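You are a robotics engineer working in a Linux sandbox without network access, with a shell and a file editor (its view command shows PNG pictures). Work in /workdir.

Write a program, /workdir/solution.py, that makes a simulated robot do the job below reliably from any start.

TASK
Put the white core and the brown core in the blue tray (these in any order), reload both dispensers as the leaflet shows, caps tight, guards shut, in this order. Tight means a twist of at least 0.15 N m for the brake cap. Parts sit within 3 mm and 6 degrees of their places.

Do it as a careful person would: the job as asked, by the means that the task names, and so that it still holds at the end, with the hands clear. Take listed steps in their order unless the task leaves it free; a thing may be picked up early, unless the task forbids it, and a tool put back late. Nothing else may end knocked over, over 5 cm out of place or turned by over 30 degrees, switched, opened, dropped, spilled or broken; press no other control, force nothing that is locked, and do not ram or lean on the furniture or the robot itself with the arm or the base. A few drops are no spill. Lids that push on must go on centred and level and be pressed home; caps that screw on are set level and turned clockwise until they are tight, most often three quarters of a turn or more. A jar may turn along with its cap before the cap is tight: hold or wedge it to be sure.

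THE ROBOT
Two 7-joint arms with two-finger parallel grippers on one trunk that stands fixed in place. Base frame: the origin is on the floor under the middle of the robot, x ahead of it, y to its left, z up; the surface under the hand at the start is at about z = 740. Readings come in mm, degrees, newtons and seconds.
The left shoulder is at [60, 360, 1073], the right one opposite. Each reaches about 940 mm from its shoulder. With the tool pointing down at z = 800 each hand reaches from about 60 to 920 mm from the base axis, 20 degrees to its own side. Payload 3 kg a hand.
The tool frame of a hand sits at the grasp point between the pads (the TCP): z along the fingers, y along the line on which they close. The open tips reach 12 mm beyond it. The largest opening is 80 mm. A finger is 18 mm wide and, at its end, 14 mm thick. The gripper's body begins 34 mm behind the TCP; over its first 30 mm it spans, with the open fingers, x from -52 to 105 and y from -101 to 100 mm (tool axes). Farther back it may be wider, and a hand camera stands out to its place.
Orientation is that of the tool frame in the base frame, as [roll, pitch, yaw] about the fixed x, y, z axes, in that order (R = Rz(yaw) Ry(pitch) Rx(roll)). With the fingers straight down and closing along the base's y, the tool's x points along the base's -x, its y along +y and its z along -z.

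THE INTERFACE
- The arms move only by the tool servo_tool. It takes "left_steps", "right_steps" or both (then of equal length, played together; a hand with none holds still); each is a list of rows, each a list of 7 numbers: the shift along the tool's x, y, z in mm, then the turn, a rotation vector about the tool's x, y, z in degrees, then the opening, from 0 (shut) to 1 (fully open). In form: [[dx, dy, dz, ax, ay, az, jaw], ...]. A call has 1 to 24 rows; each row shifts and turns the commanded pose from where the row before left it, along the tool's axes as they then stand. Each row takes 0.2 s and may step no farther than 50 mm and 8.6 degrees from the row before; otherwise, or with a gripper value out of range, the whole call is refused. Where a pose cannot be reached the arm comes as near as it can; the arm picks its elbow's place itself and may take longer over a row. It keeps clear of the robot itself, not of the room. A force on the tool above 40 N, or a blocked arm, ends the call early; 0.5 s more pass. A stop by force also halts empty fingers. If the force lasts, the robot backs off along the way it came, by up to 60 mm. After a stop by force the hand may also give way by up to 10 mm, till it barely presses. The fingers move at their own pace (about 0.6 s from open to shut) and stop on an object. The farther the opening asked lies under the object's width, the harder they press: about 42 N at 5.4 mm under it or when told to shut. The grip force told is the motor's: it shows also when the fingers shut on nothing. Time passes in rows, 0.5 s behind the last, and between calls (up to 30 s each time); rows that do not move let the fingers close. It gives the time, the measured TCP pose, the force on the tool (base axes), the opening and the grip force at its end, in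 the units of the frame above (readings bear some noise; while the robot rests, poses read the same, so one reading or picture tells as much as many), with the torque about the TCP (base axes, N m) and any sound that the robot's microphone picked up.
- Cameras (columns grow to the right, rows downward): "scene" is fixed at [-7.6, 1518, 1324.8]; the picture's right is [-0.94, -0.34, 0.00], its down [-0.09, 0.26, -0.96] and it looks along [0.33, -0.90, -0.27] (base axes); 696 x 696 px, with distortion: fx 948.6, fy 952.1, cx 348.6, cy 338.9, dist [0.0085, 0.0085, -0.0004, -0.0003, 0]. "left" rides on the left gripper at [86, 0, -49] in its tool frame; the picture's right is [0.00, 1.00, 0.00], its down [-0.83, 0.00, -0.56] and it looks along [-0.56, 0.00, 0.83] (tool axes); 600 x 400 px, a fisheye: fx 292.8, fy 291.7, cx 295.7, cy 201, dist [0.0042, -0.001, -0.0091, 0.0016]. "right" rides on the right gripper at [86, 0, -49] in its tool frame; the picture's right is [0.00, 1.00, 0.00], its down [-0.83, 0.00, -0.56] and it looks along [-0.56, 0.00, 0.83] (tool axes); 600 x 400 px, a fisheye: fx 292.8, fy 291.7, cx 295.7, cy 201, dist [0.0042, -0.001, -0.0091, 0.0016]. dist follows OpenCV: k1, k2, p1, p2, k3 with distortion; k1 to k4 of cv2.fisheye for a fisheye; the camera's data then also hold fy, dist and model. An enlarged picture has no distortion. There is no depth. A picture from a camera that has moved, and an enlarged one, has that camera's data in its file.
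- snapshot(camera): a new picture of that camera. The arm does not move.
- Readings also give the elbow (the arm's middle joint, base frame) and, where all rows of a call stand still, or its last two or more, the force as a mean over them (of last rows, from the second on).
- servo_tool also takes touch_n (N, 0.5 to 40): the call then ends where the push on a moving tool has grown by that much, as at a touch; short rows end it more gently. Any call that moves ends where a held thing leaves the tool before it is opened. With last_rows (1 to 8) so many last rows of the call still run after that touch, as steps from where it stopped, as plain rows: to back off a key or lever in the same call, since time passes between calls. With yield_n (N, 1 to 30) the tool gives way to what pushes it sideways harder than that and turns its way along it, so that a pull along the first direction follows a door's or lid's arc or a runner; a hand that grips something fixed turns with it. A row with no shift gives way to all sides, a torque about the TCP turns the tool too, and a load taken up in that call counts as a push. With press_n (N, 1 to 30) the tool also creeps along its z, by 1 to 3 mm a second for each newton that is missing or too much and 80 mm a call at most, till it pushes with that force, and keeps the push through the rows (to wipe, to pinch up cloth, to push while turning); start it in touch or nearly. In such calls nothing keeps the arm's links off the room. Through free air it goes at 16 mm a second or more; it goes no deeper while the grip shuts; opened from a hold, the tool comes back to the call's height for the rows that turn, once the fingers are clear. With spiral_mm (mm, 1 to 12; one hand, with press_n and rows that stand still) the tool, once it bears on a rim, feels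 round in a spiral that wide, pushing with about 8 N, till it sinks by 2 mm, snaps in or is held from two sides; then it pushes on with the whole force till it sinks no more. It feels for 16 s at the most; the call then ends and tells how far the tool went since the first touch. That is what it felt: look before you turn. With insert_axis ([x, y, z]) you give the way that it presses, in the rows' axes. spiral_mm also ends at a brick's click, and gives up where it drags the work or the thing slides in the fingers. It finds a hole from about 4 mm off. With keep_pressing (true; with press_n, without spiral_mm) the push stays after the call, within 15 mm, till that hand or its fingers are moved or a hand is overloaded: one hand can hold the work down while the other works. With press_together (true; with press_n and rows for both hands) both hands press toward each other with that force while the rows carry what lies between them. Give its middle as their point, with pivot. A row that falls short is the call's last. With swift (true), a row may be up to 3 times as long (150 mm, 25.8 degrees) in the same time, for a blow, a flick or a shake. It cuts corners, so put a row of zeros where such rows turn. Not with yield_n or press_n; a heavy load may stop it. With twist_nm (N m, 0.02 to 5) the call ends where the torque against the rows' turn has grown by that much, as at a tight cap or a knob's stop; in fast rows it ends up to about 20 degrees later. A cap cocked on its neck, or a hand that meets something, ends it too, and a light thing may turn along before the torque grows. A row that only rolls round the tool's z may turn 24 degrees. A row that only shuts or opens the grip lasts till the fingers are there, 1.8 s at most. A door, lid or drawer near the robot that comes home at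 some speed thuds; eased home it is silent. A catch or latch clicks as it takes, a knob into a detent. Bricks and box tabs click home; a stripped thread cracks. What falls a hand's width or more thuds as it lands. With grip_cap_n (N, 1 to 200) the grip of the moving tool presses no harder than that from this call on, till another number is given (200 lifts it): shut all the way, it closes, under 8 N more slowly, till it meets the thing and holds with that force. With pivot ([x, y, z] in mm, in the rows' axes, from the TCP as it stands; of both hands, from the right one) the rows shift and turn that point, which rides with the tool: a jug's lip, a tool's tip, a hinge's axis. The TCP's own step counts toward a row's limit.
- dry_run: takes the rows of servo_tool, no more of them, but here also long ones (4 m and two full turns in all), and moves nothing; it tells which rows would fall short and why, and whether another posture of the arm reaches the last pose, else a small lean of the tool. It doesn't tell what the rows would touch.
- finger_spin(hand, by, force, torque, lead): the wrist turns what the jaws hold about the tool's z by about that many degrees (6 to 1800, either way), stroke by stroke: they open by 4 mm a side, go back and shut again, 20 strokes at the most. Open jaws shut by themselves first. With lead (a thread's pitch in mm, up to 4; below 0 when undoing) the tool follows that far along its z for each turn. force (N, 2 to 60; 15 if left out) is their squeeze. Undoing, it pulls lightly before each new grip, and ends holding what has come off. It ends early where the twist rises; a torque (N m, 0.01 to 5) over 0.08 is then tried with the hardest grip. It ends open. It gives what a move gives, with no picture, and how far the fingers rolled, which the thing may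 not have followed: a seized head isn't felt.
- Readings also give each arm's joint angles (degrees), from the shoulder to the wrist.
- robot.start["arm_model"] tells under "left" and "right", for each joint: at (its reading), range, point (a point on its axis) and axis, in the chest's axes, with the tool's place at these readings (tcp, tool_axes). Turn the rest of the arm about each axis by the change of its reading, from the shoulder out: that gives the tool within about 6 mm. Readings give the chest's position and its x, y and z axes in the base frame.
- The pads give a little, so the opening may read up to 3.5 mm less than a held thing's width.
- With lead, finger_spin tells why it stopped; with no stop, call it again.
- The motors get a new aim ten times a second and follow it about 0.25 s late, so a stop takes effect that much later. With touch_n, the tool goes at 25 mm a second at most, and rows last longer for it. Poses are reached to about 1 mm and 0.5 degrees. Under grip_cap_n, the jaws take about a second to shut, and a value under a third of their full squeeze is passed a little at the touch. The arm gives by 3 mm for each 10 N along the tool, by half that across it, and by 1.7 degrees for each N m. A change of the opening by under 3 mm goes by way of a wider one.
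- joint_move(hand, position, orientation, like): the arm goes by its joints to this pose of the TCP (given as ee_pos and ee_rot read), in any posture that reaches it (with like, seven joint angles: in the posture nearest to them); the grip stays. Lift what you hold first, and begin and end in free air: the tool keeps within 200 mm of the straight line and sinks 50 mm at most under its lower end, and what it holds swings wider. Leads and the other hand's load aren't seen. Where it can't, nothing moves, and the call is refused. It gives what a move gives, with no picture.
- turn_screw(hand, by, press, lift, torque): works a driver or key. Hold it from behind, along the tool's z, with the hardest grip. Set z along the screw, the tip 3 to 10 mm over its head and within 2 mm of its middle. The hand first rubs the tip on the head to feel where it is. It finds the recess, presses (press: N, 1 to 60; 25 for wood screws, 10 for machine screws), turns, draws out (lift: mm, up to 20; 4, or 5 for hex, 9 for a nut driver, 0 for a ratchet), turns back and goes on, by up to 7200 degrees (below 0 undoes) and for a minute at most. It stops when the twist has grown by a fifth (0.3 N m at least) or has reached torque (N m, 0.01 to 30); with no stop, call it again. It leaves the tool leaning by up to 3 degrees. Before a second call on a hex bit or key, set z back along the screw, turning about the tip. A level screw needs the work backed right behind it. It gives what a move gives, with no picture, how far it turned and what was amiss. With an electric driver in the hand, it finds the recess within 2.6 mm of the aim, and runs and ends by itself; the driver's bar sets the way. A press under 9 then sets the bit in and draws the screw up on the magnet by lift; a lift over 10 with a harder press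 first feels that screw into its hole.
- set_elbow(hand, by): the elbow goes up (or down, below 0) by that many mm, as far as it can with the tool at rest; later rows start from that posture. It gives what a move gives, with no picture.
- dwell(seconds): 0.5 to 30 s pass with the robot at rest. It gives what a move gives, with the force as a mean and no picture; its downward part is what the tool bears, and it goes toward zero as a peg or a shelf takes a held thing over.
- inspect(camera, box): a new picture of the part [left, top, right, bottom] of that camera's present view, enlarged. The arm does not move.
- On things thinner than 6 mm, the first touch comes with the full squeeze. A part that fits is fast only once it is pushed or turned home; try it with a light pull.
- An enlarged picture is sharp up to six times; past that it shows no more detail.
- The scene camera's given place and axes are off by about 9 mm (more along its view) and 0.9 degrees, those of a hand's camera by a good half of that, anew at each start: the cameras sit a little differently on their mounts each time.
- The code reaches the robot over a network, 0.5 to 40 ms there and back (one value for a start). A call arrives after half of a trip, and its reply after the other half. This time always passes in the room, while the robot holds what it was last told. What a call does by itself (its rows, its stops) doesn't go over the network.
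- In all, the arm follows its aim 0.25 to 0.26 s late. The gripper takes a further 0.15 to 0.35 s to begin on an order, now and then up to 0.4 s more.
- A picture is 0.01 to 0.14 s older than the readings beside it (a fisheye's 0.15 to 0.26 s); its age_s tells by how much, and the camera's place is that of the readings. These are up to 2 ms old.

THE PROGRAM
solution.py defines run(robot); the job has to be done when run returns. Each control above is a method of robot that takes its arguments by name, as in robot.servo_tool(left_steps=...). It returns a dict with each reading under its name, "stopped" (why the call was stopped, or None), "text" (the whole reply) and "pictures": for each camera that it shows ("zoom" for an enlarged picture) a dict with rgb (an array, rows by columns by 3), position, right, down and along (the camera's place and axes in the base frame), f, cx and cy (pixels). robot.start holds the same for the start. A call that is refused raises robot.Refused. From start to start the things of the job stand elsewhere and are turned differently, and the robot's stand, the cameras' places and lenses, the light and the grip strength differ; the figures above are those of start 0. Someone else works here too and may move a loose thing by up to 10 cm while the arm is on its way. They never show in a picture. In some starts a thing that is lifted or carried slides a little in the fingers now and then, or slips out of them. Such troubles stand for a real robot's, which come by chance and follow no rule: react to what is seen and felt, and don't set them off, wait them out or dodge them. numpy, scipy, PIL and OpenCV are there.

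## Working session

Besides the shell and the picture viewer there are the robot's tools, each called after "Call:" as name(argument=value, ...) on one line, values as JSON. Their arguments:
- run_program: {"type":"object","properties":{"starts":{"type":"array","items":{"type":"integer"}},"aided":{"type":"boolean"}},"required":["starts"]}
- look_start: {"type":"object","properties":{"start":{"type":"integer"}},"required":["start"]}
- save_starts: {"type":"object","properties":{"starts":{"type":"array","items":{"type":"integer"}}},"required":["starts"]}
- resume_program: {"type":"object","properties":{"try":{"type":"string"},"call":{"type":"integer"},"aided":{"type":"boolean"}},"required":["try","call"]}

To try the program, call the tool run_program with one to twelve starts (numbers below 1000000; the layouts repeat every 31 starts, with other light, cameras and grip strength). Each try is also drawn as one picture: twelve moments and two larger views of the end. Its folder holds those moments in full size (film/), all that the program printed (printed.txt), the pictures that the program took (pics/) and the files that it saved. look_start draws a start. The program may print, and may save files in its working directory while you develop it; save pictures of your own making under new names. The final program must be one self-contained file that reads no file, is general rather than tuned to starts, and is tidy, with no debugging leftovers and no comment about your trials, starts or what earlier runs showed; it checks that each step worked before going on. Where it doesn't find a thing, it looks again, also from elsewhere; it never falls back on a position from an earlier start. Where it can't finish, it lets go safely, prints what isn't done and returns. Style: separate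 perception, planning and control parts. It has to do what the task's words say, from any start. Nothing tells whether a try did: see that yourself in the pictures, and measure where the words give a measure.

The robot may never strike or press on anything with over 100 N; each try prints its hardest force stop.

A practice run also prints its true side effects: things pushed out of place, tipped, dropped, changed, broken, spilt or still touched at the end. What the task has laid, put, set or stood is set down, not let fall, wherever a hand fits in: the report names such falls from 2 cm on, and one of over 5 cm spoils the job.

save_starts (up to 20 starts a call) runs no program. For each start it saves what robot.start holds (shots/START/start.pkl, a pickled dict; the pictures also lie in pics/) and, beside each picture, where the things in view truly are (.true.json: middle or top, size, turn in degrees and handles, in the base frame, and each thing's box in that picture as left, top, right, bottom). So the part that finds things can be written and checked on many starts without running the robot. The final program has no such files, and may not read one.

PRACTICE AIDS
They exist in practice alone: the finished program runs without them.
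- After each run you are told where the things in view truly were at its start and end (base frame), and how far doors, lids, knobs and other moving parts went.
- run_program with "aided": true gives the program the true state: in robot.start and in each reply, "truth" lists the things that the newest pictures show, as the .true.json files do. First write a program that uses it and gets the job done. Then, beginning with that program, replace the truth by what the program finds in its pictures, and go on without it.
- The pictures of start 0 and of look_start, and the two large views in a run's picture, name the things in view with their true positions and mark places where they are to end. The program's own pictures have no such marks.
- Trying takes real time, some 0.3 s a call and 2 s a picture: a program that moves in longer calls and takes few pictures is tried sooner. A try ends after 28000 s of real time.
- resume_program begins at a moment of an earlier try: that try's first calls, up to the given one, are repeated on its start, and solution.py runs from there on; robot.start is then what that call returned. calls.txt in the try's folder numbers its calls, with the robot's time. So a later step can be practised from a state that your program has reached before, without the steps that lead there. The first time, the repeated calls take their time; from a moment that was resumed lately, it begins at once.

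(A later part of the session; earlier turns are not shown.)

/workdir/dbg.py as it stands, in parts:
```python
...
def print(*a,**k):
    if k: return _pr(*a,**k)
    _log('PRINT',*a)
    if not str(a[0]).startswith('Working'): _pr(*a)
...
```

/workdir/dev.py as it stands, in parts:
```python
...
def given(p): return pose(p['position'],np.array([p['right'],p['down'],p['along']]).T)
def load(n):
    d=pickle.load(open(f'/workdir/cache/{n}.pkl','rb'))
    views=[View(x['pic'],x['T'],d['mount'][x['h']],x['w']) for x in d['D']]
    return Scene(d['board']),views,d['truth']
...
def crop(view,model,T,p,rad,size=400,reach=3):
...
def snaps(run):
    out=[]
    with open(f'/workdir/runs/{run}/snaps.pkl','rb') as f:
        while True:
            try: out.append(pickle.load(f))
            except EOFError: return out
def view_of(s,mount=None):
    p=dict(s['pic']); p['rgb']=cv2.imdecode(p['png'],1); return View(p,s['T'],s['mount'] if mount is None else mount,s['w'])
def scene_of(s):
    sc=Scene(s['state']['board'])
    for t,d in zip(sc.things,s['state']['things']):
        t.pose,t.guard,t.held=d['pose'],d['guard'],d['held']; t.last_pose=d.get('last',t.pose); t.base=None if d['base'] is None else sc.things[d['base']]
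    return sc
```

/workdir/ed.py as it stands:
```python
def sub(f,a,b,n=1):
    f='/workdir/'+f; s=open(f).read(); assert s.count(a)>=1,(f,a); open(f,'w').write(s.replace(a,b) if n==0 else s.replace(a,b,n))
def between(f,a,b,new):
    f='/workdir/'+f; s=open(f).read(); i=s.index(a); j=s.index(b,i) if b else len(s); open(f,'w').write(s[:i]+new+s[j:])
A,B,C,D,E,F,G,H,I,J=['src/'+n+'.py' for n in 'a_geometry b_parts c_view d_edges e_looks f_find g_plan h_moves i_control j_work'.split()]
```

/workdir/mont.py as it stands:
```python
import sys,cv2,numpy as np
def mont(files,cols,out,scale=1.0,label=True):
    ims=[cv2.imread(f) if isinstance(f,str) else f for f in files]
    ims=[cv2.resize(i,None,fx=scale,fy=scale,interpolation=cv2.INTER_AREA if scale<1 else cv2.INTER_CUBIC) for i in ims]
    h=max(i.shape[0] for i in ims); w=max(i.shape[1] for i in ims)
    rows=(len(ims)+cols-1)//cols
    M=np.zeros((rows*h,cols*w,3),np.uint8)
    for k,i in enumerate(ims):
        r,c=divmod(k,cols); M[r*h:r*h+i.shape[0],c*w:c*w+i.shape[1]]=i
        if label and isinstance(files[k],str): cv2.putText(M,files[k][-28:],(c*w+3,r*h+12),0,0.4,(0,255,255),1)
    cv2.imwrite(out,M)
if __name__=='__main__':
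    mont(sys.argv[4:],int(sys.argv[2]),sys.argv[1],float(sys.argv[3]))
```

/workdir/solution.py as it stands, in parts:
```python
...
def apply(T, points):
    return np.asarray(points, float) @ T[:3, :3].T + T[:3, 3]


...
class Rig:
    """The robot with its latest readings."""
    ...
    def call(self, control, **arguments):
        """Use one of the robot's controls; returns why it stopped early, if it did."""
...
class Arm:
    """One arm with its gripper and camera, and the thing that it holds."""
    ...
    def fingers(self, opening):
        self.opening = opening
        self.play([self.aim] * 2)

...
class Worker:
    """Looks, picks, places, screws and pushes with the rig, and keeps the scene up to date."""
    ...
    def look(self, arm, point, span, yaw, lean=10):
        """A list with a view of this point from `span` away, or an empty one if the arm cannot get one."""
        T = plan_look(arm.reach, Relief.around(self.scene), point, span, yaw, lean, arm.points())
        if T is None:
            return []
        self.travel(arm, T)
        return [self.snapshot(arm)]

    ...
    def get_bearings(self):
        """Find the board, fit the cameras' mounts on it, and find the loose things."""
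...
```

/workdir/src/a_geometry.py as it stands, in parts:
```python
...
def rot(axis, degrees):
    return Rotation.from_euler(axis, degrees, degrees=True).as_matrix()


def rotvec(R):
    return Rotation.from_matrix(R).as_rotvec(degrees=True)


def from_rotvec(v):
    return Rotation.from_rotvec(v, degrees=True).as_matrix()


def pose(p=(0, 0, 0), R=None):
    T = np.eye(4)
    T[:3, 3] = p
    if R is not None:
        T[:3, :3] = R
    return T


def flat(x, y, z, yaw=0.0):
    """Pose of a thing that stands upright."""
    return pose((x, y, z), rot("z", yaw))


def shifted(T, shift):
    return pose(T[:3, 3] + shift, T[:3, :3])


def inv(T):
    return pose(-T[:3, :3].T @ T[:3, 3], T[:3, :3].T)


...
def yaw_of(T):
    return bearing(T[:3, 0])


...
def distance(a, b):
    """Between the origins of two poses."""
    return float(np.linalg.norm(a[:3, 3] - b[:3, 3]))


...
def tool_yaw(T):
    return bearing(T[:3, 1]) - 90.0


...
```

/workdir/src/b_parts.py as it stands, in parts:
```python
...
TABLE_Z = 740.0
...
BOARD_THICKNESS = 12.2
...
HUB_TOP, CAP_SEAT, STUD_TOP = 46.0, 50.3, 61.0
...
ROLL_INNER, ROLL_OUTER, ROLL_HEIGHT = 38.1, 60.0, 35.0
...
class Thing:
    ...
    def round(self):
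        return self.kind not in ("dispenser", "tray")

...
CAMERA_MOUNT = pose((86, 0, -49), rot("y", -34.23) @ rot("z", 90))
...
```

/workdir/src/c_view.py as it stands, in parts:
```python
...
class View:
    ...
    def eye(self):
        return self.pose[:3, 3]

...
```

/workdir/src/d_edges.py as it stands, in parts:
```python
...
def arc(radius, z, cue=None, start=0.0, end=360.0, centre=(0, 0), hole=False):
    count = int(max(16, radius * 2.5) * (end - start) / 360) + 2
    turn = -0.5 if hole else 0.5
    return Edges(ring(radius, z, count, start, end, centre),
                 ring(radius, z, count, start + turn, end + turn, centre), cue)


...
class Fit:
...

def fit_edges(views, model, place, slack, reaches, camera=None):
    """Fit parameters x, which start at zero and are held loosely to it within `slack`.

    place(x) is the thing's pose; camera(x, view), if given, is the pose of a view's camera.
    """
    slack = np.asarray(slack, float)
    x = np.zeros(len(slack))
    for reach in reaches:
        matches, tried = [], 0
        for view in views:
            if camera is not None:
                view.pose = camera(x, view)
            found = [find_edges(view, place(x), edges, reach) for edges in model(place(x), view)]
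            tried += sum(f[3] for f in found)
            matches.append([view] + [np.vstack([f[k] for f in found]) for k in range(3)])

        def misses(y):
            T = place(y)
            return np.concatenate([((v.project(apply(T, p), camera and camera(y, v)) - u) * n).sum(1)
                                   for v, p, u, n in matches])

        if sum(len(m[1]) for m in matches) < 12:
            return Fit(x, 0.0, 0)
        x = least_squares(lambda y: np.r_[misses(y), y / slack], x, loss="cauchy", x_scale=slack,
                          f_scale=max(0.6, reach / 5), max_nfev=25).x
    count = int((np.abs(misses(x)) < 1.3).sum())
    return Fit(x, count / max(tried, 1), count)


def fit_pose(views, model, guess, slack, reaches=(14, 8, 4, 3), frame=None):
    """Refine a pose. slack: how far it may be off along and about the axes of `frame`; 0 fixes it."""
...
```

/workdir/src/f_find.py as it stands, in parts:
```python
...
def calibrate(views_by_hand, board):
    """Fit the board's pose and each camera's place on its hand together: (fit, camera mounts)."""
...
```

View /workdir/v/a.png

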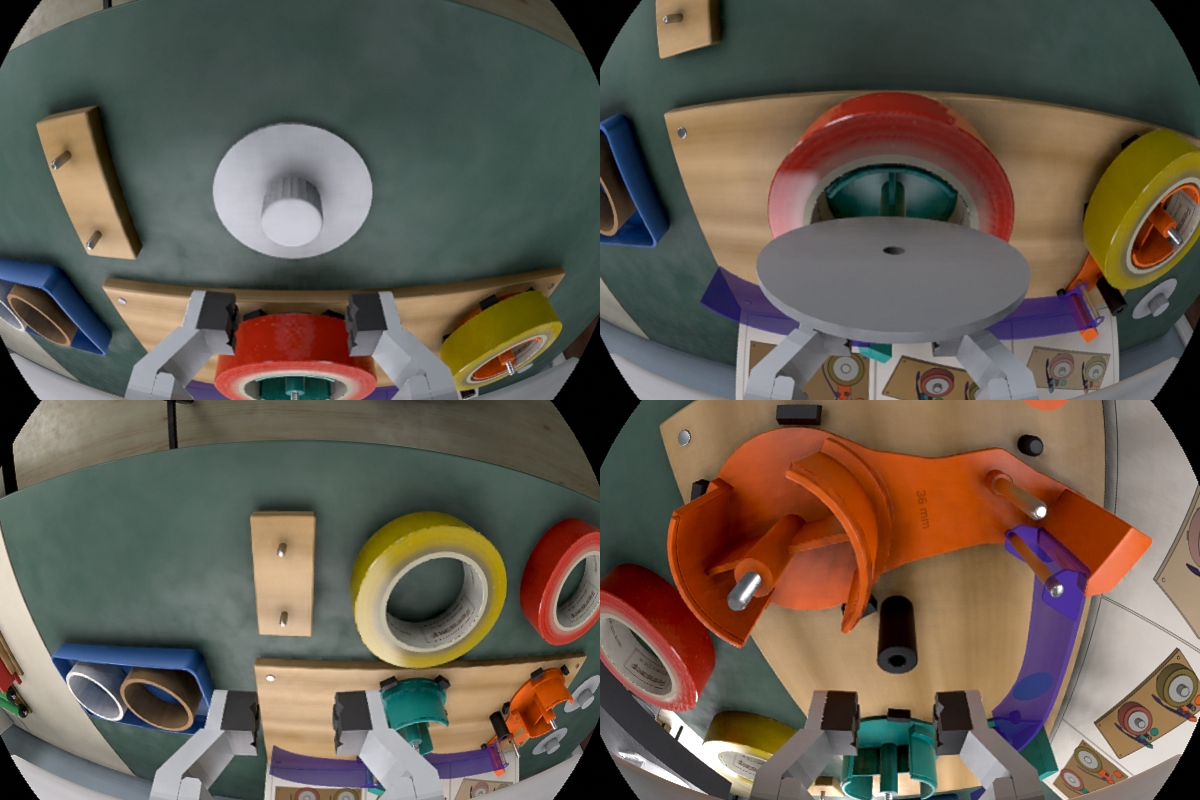

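```bash
cd /workdir && python - <<'E'
from ed import *
sub(D,'''        x = least_squares(lambda y: np.r_[misses(y), y / slack], x, loss="cauchy", x_scale=slack,
                          f_scale=max(0.6, reach / 5), max_nfev=25).x
''','''        x = least_squares(lambda y: np.r_[tamed(misses(y), max(0.6, reach / 5)), y / slack], x,
                          x_scale=slack, max_nfev=25).x
''')
sub(D,'''def fit_edges(''','''def tamed(misses, scale):
    """Misses, of which those far beyond `scale` count little in a sum of squares."""
    return np.sign(misses) * scale * np.sqrt(np.log1p((misses / scale) ** 2))


def fit_edges(''')
E
cat > t22.py <<'E'
from dev import *
import sys
for run in sys.argv[1:]:
    S=snaps(run)
    n=next(i for i,s in enumerate(S) if not np.allclose(s['mount'],CAMERA_MOUNT))
    cal={h:[s for s in S[:n] if s['side']==h] for h in('left','right')}
    for name,k in (('6',6),('9',9)):
        views=[[view_of(s) for s in cal[h][:k]] for h in('left','right')]
        fit,m=calibrate(views,S[2]['state']['board'])
        print(run,name,round(fit.share,2),fit.count,fit.pose[:3,3],yaw_of(fit.pose),fit.x[4:10],fit.x[10:])
    for h in('left','right'):
        s=next(s for s in S[n:] if s['side']==h); d=inv(CAMERA_MOUNT)@s['mount']; print(' old',h,d[:3,3],rotvec(d[:3,:3]))
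        g=inv(CAMERA_MOUNT)@inv(s['T'])@given(s['pic']); print(' given',g[:3,3],rotvec(g[:3,:3]),s['pic'].get('age_s'))
    print(S[n]['state']['board'][:3,3])
E
export OMP_NUM_THREADS=1 OPENBLAS_NUM_THREADS=1; python t22.py 028_start0 028_start4; cat ex2.py | head -40
```

```text
028_start0 6 0.93 4342 [ 642.73 -134.59  751.02] -0.02939721831535589 [-0.06 -0.85  0.56 -0.57  0.14 -0.  ] [ 2.75 -0.01 -0.7   0.19 -0.22 -0.14]
028_start0 9 0.95 6297 [ 642.91 -134.65  751.22] 0.06136268493851757 [ 0.21  0.26  0.33 -0.39  0.11 -0.11] [ 1.69  0.64 -1.15  0.28  0.   -0.17]
 old left [-0.15 -1.43  1.29] [-0.59  0.14  0.01]
 given [-0.47  0.83  1.1 ] [-0.04 -0.02  0.04] 0.236
 old right [ 2.79 -0.07 -0.03] [ 0.25 -0.22 -0.13]
 given [ 0.22 -0.73  1.72] [ 0.03 -0.09  0.  ] 0.244
[ 642.63 -134.59  750.22]
028_start4 6 0.97 4572 [543.3  -84.77 751.51] 0.036660644191340894 [ 2.81 -1.21  2.75 -0.17 -0.04 -0.03] [-0.74  0.27 -1.02 -0.26 -0.05  0.01]
028_start4 9 0.96 6424 [543.2  -84.77 751.51] -0.007841542501336495 [ 3.64 -1.47  2.63 -0.23 -0.22 -0.05] [-0.64  0.44 -1.1  -0.22 -0.07  0.02]
 old left [ 2.79 -1.35  2.96] [-0.17 -0.04 -0.03]
 given [-1.1  -0.05  0.  ] [-0.01  0.04  0.03] 0.234
 old right [-0.74  0.15 -0.81] [-0.25 -0.05  0.01]
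 given [ 0.08 -0.27  1.51] [ 0.05  0.05 -0.04] 0.189
[543.28 -84.76 751.25]

np.set_printoptions(precision=2, suppress=True, linewidth=250)
def run(robot):
    rig=Rig(robot); L,R=rig.arms; f=open('log.txt','w')
    def P(*a): print(*a,file=f,flush=True)
    L.move(pose((380,480,1030),pointing_down(0)))
    rng=np.random.default_rng(0)
    def e(T): return (R.pose[:3,3]-T[:3,3]).round(1)
    for i in range(8):
        T=pose(np.array((650,-150,880))+rng.uniform(-80,80,3)*[1,1,0],pointing_down(rng.uniform(-130,130),rng.choice([0,10,-20])))
        R.move(T); a=e(T); T=shifted(T,rng.uniform(-1.5,1.5,3)-5*UP); R.move(T,step=10); b=e(T); T=raised(T,-6); R.feel(T); c=e(T); T=raised(T,-30); R.feel(T); P('acc',a,b,c,e(T),rotvec(R.pose[:3,:3].T@T[:3,:3]))
    R.move(pose((600,-360,900),pointing_down(0,-30)))
    for x in (900,925,935,940,944,948,952,956):
        T=pose((x,-420,870),pointing_down(0,-30))
        R.play(R.path([T],30)); P('far',x,round(R.reach.spare(T),1),R.pose[:3,3]-T[:3,3],R.read('ee_rot'),R.read('joint angles'),rig.reading['text'].split('time:')[0][:300])
    R.move(pose((500,-300,900),pointing_down(0)))
    for x,y in product((300,380,460,540),(100,170,240,310,380)):
        out=[]
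        for yaw in (-30,60,150):
            T=pose((x,y,800),pointing_down(yaw))
            line=R.reach.line(R.aim,T,100,30); here=R.aim; rows=[]
            for Q in line: c=inv(here)@Q; here=Q; rows.append([*map(float,c[:3,3]),*map(float,rotvec(c[:3,:3])),1.0])
            if R.reach.spare(T)<0: out.append(f'{yaw}: -'); continue
            t=robot.dry_run(right_steps=rows)['text']; out.append(f'{yaw}/{R.reach.spare(T):.0f}: '+t[:400].replace('\n',' '))
        P(x,y,'\n   '.join(out))
```

```bash
cd /workdir && cat > t23.py <<'E'
from dev import *
for run in ('028_start0','028_start4'):
    S=snaps(run)
    for h in('left','right'):
        G=[inv(CAMERA_MOUNT)@inv(s['T'])@given(s['pic']) for s in S if s['side']==h]
        X=np.array([[*g[:3,3],*rotvec(g[:3,:3])] for g in G]); print(run,h,X.mean(0),X.std(0))
        print(X[:8])
print(S[0]['pic'].keys(), {k:v for k,v in S[0]['pic'].items() if k!='png'})
E
export OMP_NUM_THREADS=1 OPENBLAS_NUM_THREADS=1; python t23.py
```

```text
028_start0 left [-0.27  0.15  0.43 -0.   -0.03  0.05] [1.09 0.66 0.43 0.05 0.04 0.03]
[[-1.3   0.19  0.25  0.01 -0.04  0.09]
 [-0.01  0.73  0.8   0.    0.02  0.08]
 [ 1.48 -0.29  0.17  0.05 -0.    0.05]
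 [-0.75  0.67  1.16 -0.05  0.02  0.07]
 [-1.23 -0.67  0.1  -0.07 -0.05 -0.  ]
 [-1.02 -0.89 -0.26  0.04 -0.13  0.04]
 [-1.3   0.12  0.41 -0.07 -0.01  0.06]
 [-1.39  0.22  0.43 -0.07 -0.03  0.08]]
028_start0 right [ 0.29 -0.79  1.39  0.   -0.03  0.05] [0.54 0.52 0.33 0.04 0.04 0.03]
[[ 0.95 -1.17  1.02 -0.06 -0.08  0.07]
 [ 0.68 -0.38  1.67  0.01 -0.03  0.09]
 [-0.69 -0.48  1.57  0.03 -0.03  0.03]
 [ 0.81 -1.22  1.2   0.01 -0.1   0.01]
 [ 0.74 -0.99  1.33 -0.   -0.03  0.06]
 [-0.16 -1.17  0.62 -0.06  0.01  0.04]
 [ 0.93 -0.68  1.42 -0.02 -0.07  0.06]
 [ 0.33 -0.81  1.49 -0.01  0.02  0.05]]
028_start4 left [-0.6  -0.38  0.07 -0.01 -0.   -0.02] [0.55 0.66 0.38 0.03 0.03 0.04]
[[-0.51 -0.66 -0.45  0.02 -0.03 -0.06]
 [-1.11 -0.27  0.73 -0.03  0.04 -0.03]
 [ 0.28  0.64  0.67 -0.05 -0.02 -0.  ]
 [-1.   -0.32 -0.   -0.02  0.   -0.04]
 [-0.63 -1.01 -0.43  0.02 -0.03 -0.04]
 [ 0.93 -0.64 -0.19 -0.02 -0.01  0.05]
 [-0.49 -1.04 -0.01 -0.02 -0.04 -0.02]
 [-0.87 -0.83 -0.06 -0.02  0.03 -0.04]]
028_start4 right [ 0.   -0.46  1.26  0.02  0.01 -0.01] [0.5  0.41 0.23 0.03 0.03 0.03]
[[ 0.4  -0.33  1.53  0.04  0.05  0.  ]
 [-0.27 -0.24  1.65  0.01  0.01  0.02]
 [-0.63 -1.2   0.81  0.01  0.01 -0.01]
 [-0.13 -0.55  1.34  0.01 -0.   -0.  ]
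 [ 0.49  0.26  1.35 -0.01  0.01  0.01]
 [ 0.67 -1.13  1.15 -0.04 -0.03 -0.05]
 [ 0.58  0.35  1.28  0.02 -0.01  0.  ]
 [ 0.39  0.06  1.21  0.05  0.04 -0.02]]
dict_keys(['position', 'right', 'down', 'along', 'f', 'cx', 'cy', 'fy', 'dist', 'model', 'age_s', 'png']) {'position': array([ 432. ,  191.2, 1068.9]), 'right': array([-0.,  1.,  0.]), 'down': array([0.83, 0.  , 0.56]), 'along': array([ 0.56,  0.  , -0.83]), 'f': 292.8, 'cx': 295.7, 'cy': 201.0, 'fy': 291.7, 'dist': array([ 0.  , -0.  , -0.01,  0.  ]), 'model': 'fisheye', 'age_s': 0.23}
```

```bash
cd /workdir && cat > t23.py <<'E'
from dev import *
for run in ('028_start0','028_start4'):
    S=snaps(run)
    for h in('left','right'):
        L=[s for s in S if s['side']==h]
        A=np.vstack([np.c_[np.eye(3),s['T'][:3,:3]] for s in L]); b=np.concatenate([s['pic']['position']-(s['T']@CAMERA_MOUNT)[:3,3] for s in L])
        x=np.linalg.lstsq(A,b,rcond=None)[0]; r=(b-A@x).reshape(-1,3); print(run,h,'base',x[:3],'tool',x[3:],'res',r.std(0))
        if run=='028_start0' and h=='right':
            for s,q in list(zip(L,b.reshape(-1,3)))[:30]: print('   ',s['T'][:3,3],round(tool_yaw(s['T'])),q)
    n=next(i for i,s in enumerate(S) if not np.allclose(s['mount'],CAMERA_MOUNT))
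    cal={h:[s for s in S[:n] if s['side']==h] for h in('left','right')}
    for name in ('reading','given'):
        views=[[view_of(s if name=='reading' else dict(s,T=given(s['pic'])@inv(CAMERA_MOUNT))) for s in cal[h][:9]] for h in('left','right')]
        fit,m=calibrate(views,S[2]['state']['board'])
        r=[]
        for v in sum(views,[]):
            f=fit_pose([v],board_edges,fit.pose,(5,5,0,0,0,2),(3,3)); r.append(f.x)
        print(run,name,round(fit.share,3),fit.count,fit.pose[:3,3],fit.x[4:10],fit.x[10:],'scatter',np.std(r,0))
E
export OMP_NUM_THREADS=1 OPENBLAS_NUM_THREADS=1; python t23.py
```

```text
028_start0 left base [ 0.27 -1.37 -0.17] tool [ 0.01 -0.01  0.09] res [0.14 0.17 0.15]
028_start0 right base [-0.39  0.68 -1.56] tool [-0.02  0.01  0.06] res [0.16 0.16 0.16]
    [ 520.2 -190.4 1020.4] 0 [-0.4   0.95 -1.5 ]
    [671.7 -71.1 956.8] 80 [-0.56  0.73 -1.6 ]
    [697.4 -71.7 955.9] -195 [-0.42  0.83 -1.52]
    [ 620.4 -119.1  943.1] 45 [-0.39  0.76 -1.69]
    [734.4 -82.9 946.3] -15 [-0.42  0.87 -1.53]
    [660.9 -43.7 955.1] -60 [-0.39  0.37 -1.22]
    [ 537.  -266.5  997.4] 0 [-0.31  0.92 -1.55]
    [ 537.1 -495.6  997.3] 0 [-0.41  0.33 -1.65]
    [ 734.7 -462.8 1016.2] 0 [-0.5   0.68 -1.29]
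    [484.6 241.8 826.1] -238 [-0.55  0.45 -1.75]
    [ 661.4 -453.1  809.6] -19 [-0.51  0.74 -1.83]
    [ 679.8 -478.8  902.9] -19 [-0.07  0.93 -1.69]
    [ 480.5 -450.2  821.5] -267 [-0.7   0.51 -1.55]
    [ 666.7 -426.1  806.2] 40 [-0.38  0.97 -1.7 ]
    [ 667.6 -392.   900.6] 40 [-0.5   0.68 -1.56]
    [ 440.3 -452.8  821.9] -81 [-0.3   0.49 -1.75]
    [ 641.5 -134.1  808.9] -180 [-0.5   0.75 -1.6 ]
    [ 642.3 -138.7  919. ] -180 [-0.26  0.6  -1.85]
    [569.5  32.4 821. ] -182 [-0.47  0.61 -1.75]
    [517.2 112.4 822.2] 7 [-0.17  0.75 -1.55]
    [ 729.7 -128.7  837.8] -239 [-0.31  0.54 -1.7 ]
    [683.9 -99.9 920.8] -239 [-0.56  0.57 -1.65]
    [469.5 -36.1 823.3] -198 [-0.44  0.69 -1.72]
    [641.9 -87.7 838.3] 0 [-0.33  0.67 -1.72]
    [ 705.3 -155.4  980.5] -36 [-0.34  0.83 -1.39]
    [ 696.9 -117.5  980.6] 64 [-0.3   0.54 -1.72]
    [ 660.5 -134.8  981.5] -196 [-0.35  1.05 -1.69]
    [480.9 -45.3 779.8] -198 [-0.47  0.61 -1.89]
    [456.5  14.5 899.8] -198 [-0.45  0.62 -1.56]
    [480.  -43.3 821.6] -18 [-0.34  0.79 -1.5 ]
028_start0 reading 0.948 6297 [ 642.91 -134.65  751.22] [ 0.21  0.26  0.33 -0.39  0.11 -0.11] [ 1.69  0.64 -1.15  0.28  0.   -0.17] scatter [0.43 0.72 0.11]
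028_start0 given 0.885 5882 [ 643.14 -134.69  751.97] [ 0.21  0.03 -0.53 -0.45  0.26 -0.17] [ 1.93  1.27 -3.21  0.17 -0.07 -0.23] scatter [0.65 0.99 0.1 ]
028_start4 left base [-0.98 -0.53 -0.04] tool [-0.   -0.01  0.15] res [0.14 0.17 0.18]
028_start4 right base [ 0.43  0.46 -1.25] tool [-0.02 -0.01  0.1 ] res [0.15 0.12 0.13]
028_start4 reading 0.964 6424 [543.2  -84.77 751.51] [ 3.64 -1.47  2.63 -0.23 -0.22 -0.05] [-0.64  0.44 -1.1  -0.22 -0.07  0.02] scatter [0.45 0.45 0.17]
028_start4 given 0.889 5912 [542.97 -84.92 751.83] [ 3.36 -0.95  2.02 -0.21 -0.1  -0.06] [-0.19  1.22 -2.17 -0.2  -0.1  -0.08] scatter [0.7  0.65 0.16]
```

```bash
cd /workdir && cat > t23.py <<'E'
from dev import *
def cal2(views_by_hand,board):
    slot={id(v):3+9*i for i,vs in enumerate(views_by_hand) for v in vs}
    mount=lambda x,i: CAMERA_MOUNT@pose(x[i:i+3],from_rotvec(x[i+3:i+6]))
    place=lambda x: flat(board[0,3]+x[0],board[1,3]+x[1],TABLE_Z+BOARD_THICKNESS,yaw_of(board)+x[2])
    fit=fit_edges(sum(views_by_hand,[]),board_edges,place,[10,10,3]+[5,5,5,.7,.7,.7,1,1,1]*2,(12,9,6,4,3,3),lambda x,v: shifted(v.tool,x[slot[id(v)]+6:slot[id(v)]+9])@mount(x,slot[id(v)]))
    fit.pose=place(fit.x); return fit
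for run in ('028_start0','028_start4'):
    S=snaps(run)
    n=next(i for i,s in enumerate(S) if not np.allclose(s['mount'],CAMERA_MOUNT))
    cal={h:[s for s in S[:n] if s['side']==h] for h in('left','right')}
    views=[[view_of(s) for s in cal[h][:9]] for h in('left','right')]
    fit=cal2(views,S[2]['state']['board'])
    r=[fit_pose([v],board_edges,fit.pose,(5,5,0,0,0,2),(3,3)).x for v in sum(views,[])]
    print(run,round(fit.share,3),fit.count,fit.pose[:3,3],'\n',fit.x[3:12],'\n',fit.x[12:],'scatter',np.std(r,0))
    print(np.array(r).T)
E
export OMP_NUM_THREADS=1 OPENBLAS_NUM_THREADS=1; python t23.py; python - <<'E'
import json
d=json.load(open('/workdir/start0/pics/000_left.json')); print(d)
import pickle
d=pickle.load(open('/workdir/shots/0/start.pkl','rb')); print(repr(d['pictures']['left']['dist']), d['pictures']['left']['right'].tolist())
E
```

```text
028_start0 0.96 6373 [ 642.88 -134.67  752.2 ] 
 [ 0.18 -0.37  1.14 -0.41  0.11 -0.11  0.16 -0.02  1.91] 
 [ 1.69  0.73 -1.46  0.26 -0.01 -0.16 -0.15  0.01  0.66] scatter [0.35 0.73 0.11]
[[ 0.29  0.04  0.48 -0.58  0.5  -0.75 -0.41 -0.26  0.25 -0.39  0.47 -0.19  0.25 -0.05 -0.07 -0.    0.    0.15]
 [-0.03  0.11  0.11 -0.8   0.6  -0.04  0.22 -0.84  0.37  0.9  -0.3  -0.12  0.94 -0.57  2.21 -0.64  0.15 -0.66]
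 [ 0.02 -0.11  0.16 -0.2   0.04 -0.09  0.04  0.01 -0.05  0.09 -0.14 -0.02  0.17 -0.   -0.21 -0.12  0.05  0.12]]
028_start4 0.969 6458 [543.15 -84.72 752.2 ] 
 [ 3.71 -1.21  2.42 -0.22 -0.24 -0.03  0.01  0.14  0.33] 
 [-0.62  0.09 -0.45 -0.21 -0.06  0.03 -0.02 -0.14  1.51] scatter [0.45 0.44 0.17]
[[-0.3   0.1   0.37 -0.94 -0.31  0.41 -0.07 -0.94 -0.61  0.1   0.63 -0.77 -0.03  0.13  0.13 -0.15  0.36 -0.  ]
 [-0.35 -0.29  0.07  0.18  0.74 -0.68  0.53  0.77  0.2  -0.42 -0.14 -0.13  0.1  -0.04  0.69 -0.72  0.31 -0.25]
 [-0.15  0.04  0.21 -0.38 -0.15  0.15 -0.03 -0.04 -0.24  0.06 -0.03 -0.14  0.17  0.08  0.13  0.    0.12  0.31]]
{'position': [419.1, 185.6, 1108.9], 'right': [0.001, 1.0, 0.0005], 'down': [0.8269, -0.001, 0.5625], 'along': [0.5625, -0.0001, -0.8269], 'f': 292.8, 'cx': 295.7, 'cy': 201.0, 'fy': 291.7, 'dist': [0.0042, -0.001, -0.0091, 0.0016], 'model': 'fisheye', 'age_s': 0.247}
array([ 0.0042, -0.001 , -0.0091,  0.0016]) [0.001, 1.0, 0.0005]
```

```bash
cd /workdir && cat > ex3.py <<'E'

_snap1=Arm.snapshot
def _snap2(self):
    v=_snap1(self)
    self.rig.call('dwell',seconds=0.5)
    _snap1(self)
    return v
Arm.snapshot=_snap2
def run(robot):
    w=Worker(Rig(robot)); w.get_bearings()
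    for arm in w.rig.arms:
        side=arm.reach.side
        for yaw,lean,y in ((-80,10,95),(0,10,0),(0,10,190),(-150,10,95)):
            w.look(arm,apply(w.scene.board,(30,y,0)),180,yaw*side,lean)
        for o in (0,14,30):
            arm.fingers(o); _snap1(arm)
        arm.fingers(80)
E
cat src/*.py dbg.py ex3.py > solution.py
```

```text
(no output)
```

Call:
run_program(starts=[1,5,6,7], aided=true)

```text
start 1: the program ran to its end; ended at 187 s after 124 calls; force stops 0; side effects: none; picture: runs/029_start1/film.png
truly, at the start (base frame, mm): white core middle [548.0, 379.0, 770.0], turned 132.0 degrees; scrap tray top [846.0, -281.0, 744.0], turned -89.0 degrees; brown core middle [645.0, -232.0, 770.0], turned 52.0 degrees; orange hand dispenser middle [590.0, 396.0, 771.0], turned -67.0 degrees; pressure roller middle [688.0, -36.0, 770.0], turned 143.0 degrees; yellow refill roll middle [534.0, 16.0, 757.0], turned 97.0 degrees; teal hand dispenser middle [618.0, -267.0, 770.0], turned 142.0 degrees; pressure roller middle [473.0, -241.0, 758.0], turned -148.0 degrees; red refill roll middle [537.0, 197.0, 757.0], turned -173.0 degrees; brake cap middle [771.0, 490.0, 751.0], turned -81.0 degrees; brake cap middle [890.0, 376.0, 751.0], turned -92.0 degrees; teal hand dispenser guard middle [521.0, -257.0, 770.0], turned to 70.0 degrees (shut 14.0, open 70.0); orange hand dispenser guard middle [669.0, 341.0, 771.0], turned to 70.0 degrees (shut 14.0, open 70.0)
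truly, at the end (base frame, mm): white core middle [548.0, 379.0, 770.0], turned 132.0 degrees; scrap tray top [846.0, -281.0, 744.0], turned -89.0 degrees; brown core middle [645.0, -232.0, 770.0], turned 52.0 degrees; orange hand dispenser middle [590.0, 396.0, 771.0], turned -67.0 degrees; pressure roller middle [688.0, -36.0, 770.0], turned 143.0 degrees; yellow refill roll middle [534.0, 16.0, 757.0], turned 97.0 degrees; teal hand dispenser middle [618.0, -267.0, 770.0], turned 142.0 degrees; pressure roller middle [473.0, -241.0, 758.0], turned -148.0 degrees; red refill roll middle [537.0, 197.0, 757.0], turned -173.0 degrees; brake cap middle [771.0, 490.0, 751.0], turned -81.0 degrees; brake cap middle [890.0, 376.0, 751.0], turned -92.0 degrees; orange hand dispenser guard middle [669.0, 341.0, 771.0], turned to 70.0 degrees (shut 14.0, open 70.0); leaflet middle [942.0, 65.0, 873.0], turned -91.0 degrees; teal hand dispenser guard middle [521.0, -257.0, 770.0], turned to 70.0 degrees (shut 14.0, open 70.0)
truly, parts that move: teal hand dispenser guard turns from 14 (shut) to 70 (open) degrees: 70 at the start, 70 to 70 on the way, 70 at the end; orange hand dispenser guard turns from 14 (shut) to 70 (open) degrees: 70 at the start, 70 to 70 on the way, 70 at the end; light switch rocker turns from -7 (shut) to 7 (open) degrees: 7 at the start, 7 to 7 on the way, 7 at the end

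start 5: the program ran to its end; ended at 176 s after 122 calls; force stops 0; side effects: none; picture: runs/029_start5/film.png
truly, at the start (base frame, mm): white core middle [518.0, 330.0, 770.0], turned 128.0 degrees; scrap tray top [780.0, -455.0, 744.0], turned -79.0 degrees; brown core middle [396.0, -466.0, 770.0], turned 163.0 degrees; orange hand dispenser middle [561.0, 344.0, 770.0], turned -72.0 degrees; pressure roller middle [592.0, -184.0, 770.0], turned -49.0 degrees; yellow refill roll middle [454.0, -156.0, 757.0], turned 87.0 degrees; teal hand dispenser middle [439.0, -479.0, 770.0], turned -107.0 degrees; pressure roller middle [614.0, -75.0, 770.0], turned -121.0 degrees; red refill roll middle [449.0, 130.0, 757.0], turned -20.0 degrees; brake cap middle [815.0, 272.0, 751.0], turned -28.0 degrees; brake cap middle [668.0, 209.0, 751.0], turned 96.0 degrees; orange hand dispenser guard middle [634.0, 281.0, 770.0], turned to 70.0 degrees (shut 14.0, open 70.0); leaflet middle [844.0, -80.0, 873.0], turned -90.0 degrees; blue tray middle [780.0, -455.0, 755.0], turned -79.0 degrees
truly, at the end (base frame, mm): white core middle [518.0, 330.0, 770.0], turned 128.0 degrees; scrap tray top [780.0, -455.0, 744.0], turned -79.0 degrees; brown core middle [396.0, -466.0, 770.0], turned 163.0 degrees; orange hand dispenser middle [561.0, 344.0, 770.0], turned -72.0 degrees; pressure roller middle [592.0, -184.0, 770.0], turned -49.0 degrees; yellow refill roll middle [454.0, -156.0, 757.0], turned 87.0 degrees; teal hand dispenser middle [439.0, -479.0, 770.0], turned -107.0 degrees; pressure roller middle [614.0, -75.0, 770.0], turned -121.0 degrees; red refill roll middle [449.0, 130.0, 757.0], turned -20.0 degrees; brake cap middle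 [815.0, 272.0, 751.0], turned -28.0 degrees; brake cap middle [668.0, 209.0, 751.0], turned 96.0 degrees; leaflet middle [844.0, -80.0, 873.0], turned -90.0 degrees; orange hand dispenser guard middle [634.0, 281.0, 770.0], turned to 70.0 degrees (shut 14.0, open 70.0)
truly, parts that move: orange hand dispenser guard turns from 14 (shut) to 70 (open) degrees: 70 at the start, 70 to 70 on the way, 70 at the end; teal hand dispenser guard turns from 14 (shut) to 70 (open) degrees: 70 at the start, 70 to 70 on the way, 70 at the end

start 6: the program ran to its end; ended at 181 s after 123 calls; force stops 0; side effects: none; picture: runs/029_start6/film.png
truly, at the start (base frame, mm): white core middle [536.0, 433.0, 770.0], turned 95.0 degrees; scrap tray top [811.0, -334.0, 744.0], turned -105.0 degrees; brown core middle [556.0, -314.0, 770.0], turned 119.0 degrees; orange hand dispenser middle [579.0, 422.0, 770.0], turned -105.0 degrees; pressure roller middle [638.0, -50.0, 770.0], turned 149.0 degrees; yellow refill roll middle [520.0, -57.0, 757.0], turned 85.0 degrees; teal hand dispenser middle [578.0, -353.0, 770.0], turned -151.0 degrees; pressure roller middle [705.0, 85.0, 770.0], turned 168.0 degrees; red refill roll middle [504.0, 105.0, 757.0], turned 130.0 degrees; brake cap middle [818.0, 427.0, 751.0], turned 106.0 degrees; brake cap middle [491.0, 288.0, 751.0], turned -178.0 degrees; orange hand dispenser guard middle [608.0, 329.0, 770.0], turned to 70.0 degrees (shut 14.0, open 70.0); blue tray middle [811.0, -334.0, 755.0], turned -105.0 degrees; teal hand dispenser guard middle [532.0, -438.0, 770.0], turned to 70.0 degrees (shut 14.0, open 70.0); leaflet middle [891.0, 23.0, 873.0], turned -91.0 degrees
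truly, at the end (base frame, mm): white core middle [536.0, 433.0, 770.0], turned 95.0 degrees; scrap tray top [811.0, -334.0, 744.0], turned -105.0 degrees; brown core middle [556.0, -314.0, 770.0], turned 119.0 degrees; orange hand dispenser middle [579.0, 422.0, 770.0], turned -105.0 degrees; pressure roller middle [638.0, -50.0, 770.0], turned 149.0 degrees; yellow refill roll middle [520.0, -57.0, 757.0], turned 85.0 degrees; teal hand dispenser middle [578.0, -353.0, 770.0], turned -151.0 degrees; pressure roller middle [705.0, 85.0, 770.0], turned 168.0 degrees; red refill roll middle [504.0, 105.0, 757.0], turned 130.0 degrees; brake cap middle [818.0, 427.0, 751.0], turned 106.0 degrees; brake cap middle [491.0, 288.0, 751.0], turned -178.0 degrees; leaflet middle [891.0, 23.0, 873.0], turned -91.0 degrees; orange hand dispenser guard middle [608.0, 329.0, 770.0], turned to 70.0 degrees (shut 14.0, open 70.0)
truly, parts that move: orange hand dispenser guard turns from 14 (shut) to 70 (open) degrees: 70 at the start, 70 to 70 on the way, 70 at the end; teal hand dispenser guard turns from 14 (shut) to 70 (open) degrees: 70 at the start, 70 to 70 on the way, 70 at the end

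start 7: the program ran to its end; ended at 193 s after 125 calls; force stops 0; side effects: none; picture: runs/029_start7/film.png
truly, at the start (base frame, mm): white core middle [600.0, 537.0, 770.0], turned 113.0 degrees; scrap tray top [842.0, -268.0, 744.0], turned -86.0 degrees; brown core middle [602.0, -262.0, 770.0], turned -86.0 degrees; orange hand dispenser middle [645.0, 539.0, 770.0], turned -87.0 degrees; pressure roller middle [782.0, 140.0, 770.0], turned -91.0 degrees; yellow refill roll middle [516.0, 27.0, 757.0], turned 92.0 degrees; teal hand dispenser middle [600.0, -217.0, 770.0], turned 4.0 degrees; pressure roller middle [606.0, 79.0, 758.0], turned -102.0 degrees; red refill roll middle [549.0, 195.0, 757.0], turned -104.0 degrees; brake cap middle [805.0, 418.0, 751.0], turned 22.0 degrees; brake cap middle [551.0, 356.0, 751.0], turned -27.0 degrees; teal hand dispenser guard middle [678.0, -160.0, 770.0], turned to 70.0 degrees (shut 14.0, open 70.0); orange hand dispenser guard middle [700.0, 459.0, 770.0], turned to 70.0 degrees (shut 14.0, open 70.0); blue tray middle [842.0, -268.0, 755.0], turned -86.0 degrees
truly, at the end (base frame, mm): white core middle [600.0, 537.0, 770.0], turned 113.0 degrees; scrap tray top [842.0, -268.0, 744.0], turned -86.0 degrees; brown core middle [602.0, -262.0, 770.0], turned -86.0 degrees; orange hand dispenser middle [645.0, 539.0, 770.0], turned -87.0 degrees; pressure roller middle [782.0, 140.0, 770.0], turned -91.0 degrees; yellow refill roll middle [516.0, 27.0, 757.0], turned 92.0 degrees; teal hand dispenser middle [600.0, -217.0, 770.0], turned 4.0 degrees; pressure roller middle [606.0, 79.0, 758.0], turned -102.0 degrees; red refill roll middle [549.0, 195.0, 757.0], turned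 -104.0 degrees; brake cap middle [805.0, 418.0, 751.0], turned 22.0 degrees; brake cap middle [551.0, 356.0, 751.0], turned -27.0 degrees; leaflet middle [945.0, 107.0, 873.0], turned -90.0 degrees; orange hand dispenser guard middle [700.0, 459.0, 770.0], turned to 70.0 degrees (shut 14.0, open 70.0); teal hand dispenser guard middle [678.0, -160.0, 770.0], turned to 70.0 degrees (shut 14.0, open 70.0)
truly, parts that move: teal hand dispenser guard turns from 14 (shut) to 70 (open) degrees: 70 at the start, 70 to 70 on the way, 70 at the end; orange hand dispenser guard turns from 14 (shut) to 70 (open) degrees: 70 at the start, 70 to 70 on the way, 70 at the end; light switch rocker turns from -7 (shut) to 7 (open) degrees: 7 at the start, 7 to 7 on the way, 7 at the end
```

```bash
cd /workdir && cat > t24.py <<'E'
from dev import *
for run in ('029_start1','029_start5','029_start6','029_start7'):
    S=snaps(run)
    pairs=[(a,b) for a,b in zip(S,S[1:]) if a['side']==b['side'] and distance(a['T'],b['T'])<1 and abs(a['w']-b['w'])<1 and a['w']>70]
    board=S[-1]['state']['board']
    for name,k in (('first',0),('later',1)):
        views=[[view_of(p[k],CAMERA_MOUNT) for p in pairs if p[0]['side']==h] for h in('left','right')]
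        fit,m=calibrate(views,board)
        r=np.array([fit_pose([v],board_edges,fit.pose,(5,5,3,0,0,2),(3,3)).x for v in sum(views,[])])
        print(run,name,len(r),round(fit.share,3),fit.pose[:3,3],fit.x[4:10],fit.x[10:],'scatter',r.std(0))
        if k==0: r0=r
    print('  first-later',np.abs(r0-r).max(0),(r0-r).std(0),(r0-r).mean(0),'reading change',np.max([distance(a['T'],b['T']) for a,b in pairs]))
E
export OMP_NUM_THREADS=1 OPENBLAS_NUM_THREADS=1; python t24.py
```

```text
029_start1 first 26 0.963 [693.15  15.17 752.07] [-2.28  2.74 22.04 -0.13 -0.06  0.22] [-1.31 -0.44 -1.94 -0.49  0.39 -0.09] scatter [0.39 0.46 0.63 0.12]
029_start1 later 26 0.989 [692.99  15.28 752.19] [-2.38  3.16 22.05 -0.01 -0.05  0.25] [-1.28 -0.05 -1.74 -0.37  0.37  0.  ] scatter [0.23 0.25 0.32 0.05]
  first-later [1.   0.99 1.06 0.19] [0.46 0.4  0.56 0.11] [ 0.06  0.06 -0.   -0.01] reading change 0.8306623862918321
029_start5 first 26 0.896 [ 593.1  -134.81  751.96] [-2.4  -3.96  1.11 -0.51  0.96  0.54] [ 4.95  4.06 15.42 -0.11  0.03 -0.33] scatter [0.49 0.61 0.69 0.15]
029_start5 later 26 0.955 [ 593.11 -134.78  752.46] [-1.81 -2.89  1.22 -0.3   0.88  0.49] [ 4.8   3.88 15.27 -0.14  0.03 -0.32] scatter [0.23 0.28 0.39 0.05]
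  first-later [0.94 1.33 1.5  0.3 ] [0.47 0.56 0.59 0.13] [-0.01 -0.01  0.07  0.01] reading change 0.9486832980506695
029_start6 first 26 0.96 [643.01 -34.77 752.25] [ 2.86  3.32  0.41  0.12 -0.24 -0.08] [ 0.76  3.02  1.08 -0.15 -0.06 -0.14] scatter [0.47 0.52 0.53 0.14]
029_start6 later 26 0.995 [643.01 -34.72 752.58] [ 2.21  2.93  0.54  0.02 -0.1  -0.01] [ 0.27  2.93  0.95 -0.14  0.   -0.1 ] scatter [0.2  0.22 0.33 0.04]
  first-later [1.08 1.54 1.02 0.25] [0.46 0.59 0.49 0.14] [ 0.02  0.07 -0.02  0.  ] reading change 0.7549834435270584
029_start7 first 25 0.941 [693.18  65.37 752.41] [ 2.7   0.01 -0.82  0.29  0.2  -0.01] [-2.01  4.    7.73 -0.23  0.25  0.37] scatter [0.51 0.64 0.72 0.13]
029_start7 later 25 0.98 [692.95  65.22 752.33] [ 2.84 -0.51 -0.67  0.24  0.15  0.02] [-1.82  4.67  7.48 -0.02  0.18  0.45] scatter [0.23 0.36 0.44 0.06]
  first-later [1.02 1.02 1.59 0.24] [0.48 0.47 0.59 0.12] [ 0.11 -0.09 -0.08 -0.01] reading change 0.5830951894844677
```

```bash
cd /workdir && cat > t25.py <<'E'
from dev import *
for n in list(range(0,40)):
    d=pickle.load(open(f'shots/{n}/start.pkl','rb')); o=[]
    for h in('left','right'):
        T=pose(d[h+'_ee_pos'],rot('xyz',d[h+'_ee_rot'])); p=d['pictures'][h]
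        g=inv(CAMERA_MOUNT)@inv(T)@given(p); o.append(f"{g[:3,3].round(0)} {rotvec(g[:3,:3]).round(1)} f{p['f']:.0f} {p['rgb'].shape[:2]} {p.get('model','pin')[:3]}")
    if n<14 or n%3==0: print(n,*o)
for run in ('029_start1','029_start5'):
    S=snaps(run)
    pairs=[(a,b) for a,b in zip(S,S[1:]) if a['side']==b['side'] and distance(a['T'],b['T'])<1 and abs(a['w']-b['w'])<1 and a['w']>70]
    print(np.array([(b['T']-a['T'])[:3,3] for a,b in pairs]).T)
E
export OMP_NUM_THREADS=1 OPENBLAS_NUM_THREADS=1; python t25.py
```

```text
0 [-1.  0.  0.] [ 0.  -0.   0.1] f293 (400, 600) fis [ 1. -1.  1.] [-0. -0.  0.] f293 (400, 600) fis
1 [ 1. -1. -1.] [-0.1  0.   0. ] f293 (400, 600) fis [-0. -0.  2.] [-0.1 -0.1  0.1] f293 (400, 600) fis
2 [ 1. -0.  0.] [ 0.1  0.  -0. ] f293 (400, 600) fis [-1. -1.  2.] [ 0.1  0.  -0. ] f293 (400, 600) fis
3 [0. 1. 1.] [-0. -0.  0.] f293 (400, 600) fis [-1. -2.  1.] [-0. -0.  0.] f293 (400, 600) fis
4 [-1. -1. -0.] [ 0.   0.  -0.1] f293 (400, 600) fis [ 0. -0.  1.] [ 0.   0.  -0.1] f293 (400, 600) fis
5 [-1. -1. -1.] [ 0. -0. -0.] f293 (400, 600) fis [ 1. -1.  1.] [ 0.   0.  -0.1] f293 (400, 600) fis
6 [ 0. -2. -1.] [0. 0. 0.] f293 (400, 600) fis [ 0. -0.  2.] [0.1 0.  0.1] f293 (400, 600) fis
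7 [-2.  1.  0.] [-0.  0.  0.] f293 (400, 600) fis [ 1. -2.  2.] [-0.  0.  0.] f293 (400, 600) fis
8 [ 1. -0.  0.] [-0.   0.1 -0. ] f293 (400, 600) fis [-1. -1.  1.] [-0.   0.1 -0. ] f293 (400, 600) fis
9 [-2.  1.  1.] [-0.1  0.  -0.1] f293 (400, 600) fis [ 1. -2.  1.] [-0.1 -0.  -0.1] f293 (400, 600) fis
10 [-1. -0.  0.] [ 0.  -0.1 -0. ] f293 (400, 600) fis [ 1. -1.  1.] [ 0.  -0.1  0.1] f293 (400, 600) fis
11 [1. 0. 0.] [-0.  0. -0.] f293 (400, 600) fis [-1. -1.  1.] [-0.  0. -0.] f293 (400, 600) fis
12 [ 1. -1. -0.] [ 0.  -0.1 -0.1] f293 (400, 600) fis [-0. -0.  2.] [-0.  -0.1 -0.1] f293 (400, 600) fis
13 [-1. -1. -0.] [ 0.  -0.  -0.1] f293 (400, 600) fis [ 1. -1.  2.] [ 0.   0.  -0.1] f293 (400, 600) fis
15 [ 0. -1. -1.] [0.1 0.1 0. ] f293 (400, 600) fis [ 0. -0.  2.] [0.1 0.1 0.1] f293 (400, 600) fis
18 [-1. -1. -0.] [-0.1  0.1 -0. ] f293 (400, 600) fis [ 0. -0.  1.] [-0.   0.1 -0. ] f293 (400, 600) fis
21 [ 0. -1. -1.] [0.  0.1 0. ] f293 (400, 600) fis [ 0. -0.  2.] [-0.   0.1 -0. ] f293 (400, 600) fis
24 [-1.  1.  0.] [-0. -0. -0.] f293 (400, 600) fis [ 1. -1.  1.] [-0. -0. -0.] f293 (400, 600) fis
27 [-2. -0.  0.] [ 0.  -0.   0.1] f293 (400, 600) fis [ 1. -1.  2.] [0.  0.  0.1] f293 (400, 600) fis
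30 [-1. -1. -0.] [0.1 0.1 0. ] f293 (400, 600) fis [ 1. -1.  2.] [0.1 0.1 0.1] f293 (400, 600) fis
33 [-1.  0.  0.] [ 0.  -0.  -0.1] f293 (400, 600) fis [ 1. -1.  1.] [ 0.  -0.1  0. ] f293 (400, 600) fis
36 [1. 0. 1.] [ 0.1  0.  -0. ] f293 (400, 600) fis [-1. -1.  1.] [ 0.1 -0.   0. ] f293 (400, 600) fis
39 [ 0. -2. -1.] [-0.  -0.  -0.1] f293 (400, 600) fis [ 0. -0.  2.] [-0.  -0.1 -0.1] f293 (400, 600) fis
[[-0.1 -0.1 -0.1  0.  -0.1  0.   0.1  0.1  0.1  0.2  0.1 -0.2  0.   0.   0.1  0.1  0.   0.   0.   0.1  0.   0.   0.4  0.  -0.2  0.1]
 [ 0.1  0.3  0.  -0.2  0.  -0.1  0.2 -0.2 -0.2 -0.1 -0.1  0.1 -0.1  0.1 -0.3  0.3  0.  -0.2  0.4  0.1  0.2 -0.1 -0.2  0.   0.2  0. ]
 [ 0.3 -0.2  0.3  0.1 -0.2  0.3 -0.3  0.   0.1  0.4  0.3 -0.3 -0.2  0.1  0.2 -0.3  0.   0.   0.1  0.  -0.2  0.1  0.7  0.  -0.5 -0.1]]
[[ 0.   0.2  0.   0.   0.   0.1  0.1  0.2  0.  -0.5 -0.1  0.   0.1 -0.1  0.1  0.1  0.  -0.3  0.1  0.  -0.4  0.   0.2 -0.1  0.1 -0.1]
 [ 0.3 -0.1  0.1  0.  -0.1  0.   0.   0.   0.1 -0.1 -0.1  0.  -0.1 -0.1  0.1  0.3  0.2 -0.3  0.   0.1 -0.5 -0.1 -0.1  0.  -0.1  0. ]
 [-0.1 -0.1  0.3  0.1  0.   0.1  0.  -0.4 -0.1  0.8  0.   0.1 -0.2  0.2 -0.1 -0.1  0.1  0.   0.2  0.2  0.   0.1  0.5  0.   0.  -0.3]]
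```

```bash
cd /workdir && cat > t26.py <<'E'
from dev import *
S=snaps('028_start0'); ims=[]
def m(T,v): return [arc(36.9,44.6,None,a-52,a+52) for a in (0,180)]+[arc(3,STUD_TOP),arc(7,46.6),arc(ROLL_INNER,47)]
for i,k in ((72,0),(82,0),(83,0),(79,1),(84,1),(160,0)):
    s=S[i]; v=view_of(s); sc=scene_of(s); d=sc.dispensers[k]
    T=flat(643.2,-134.3,752,0) if k==0 else flat(643.8,55.6,752,-1)
    a=crop(v,lambda T,v:[],T,apply(T,(0,0,46)),48,400); ims.append(a)
cv2.imwrite('v/a.png',np.vstack([np.hstack(ims[i:i+3]) for i in (0,3)]))
E
python t26.py
```

```text
(no output)
```

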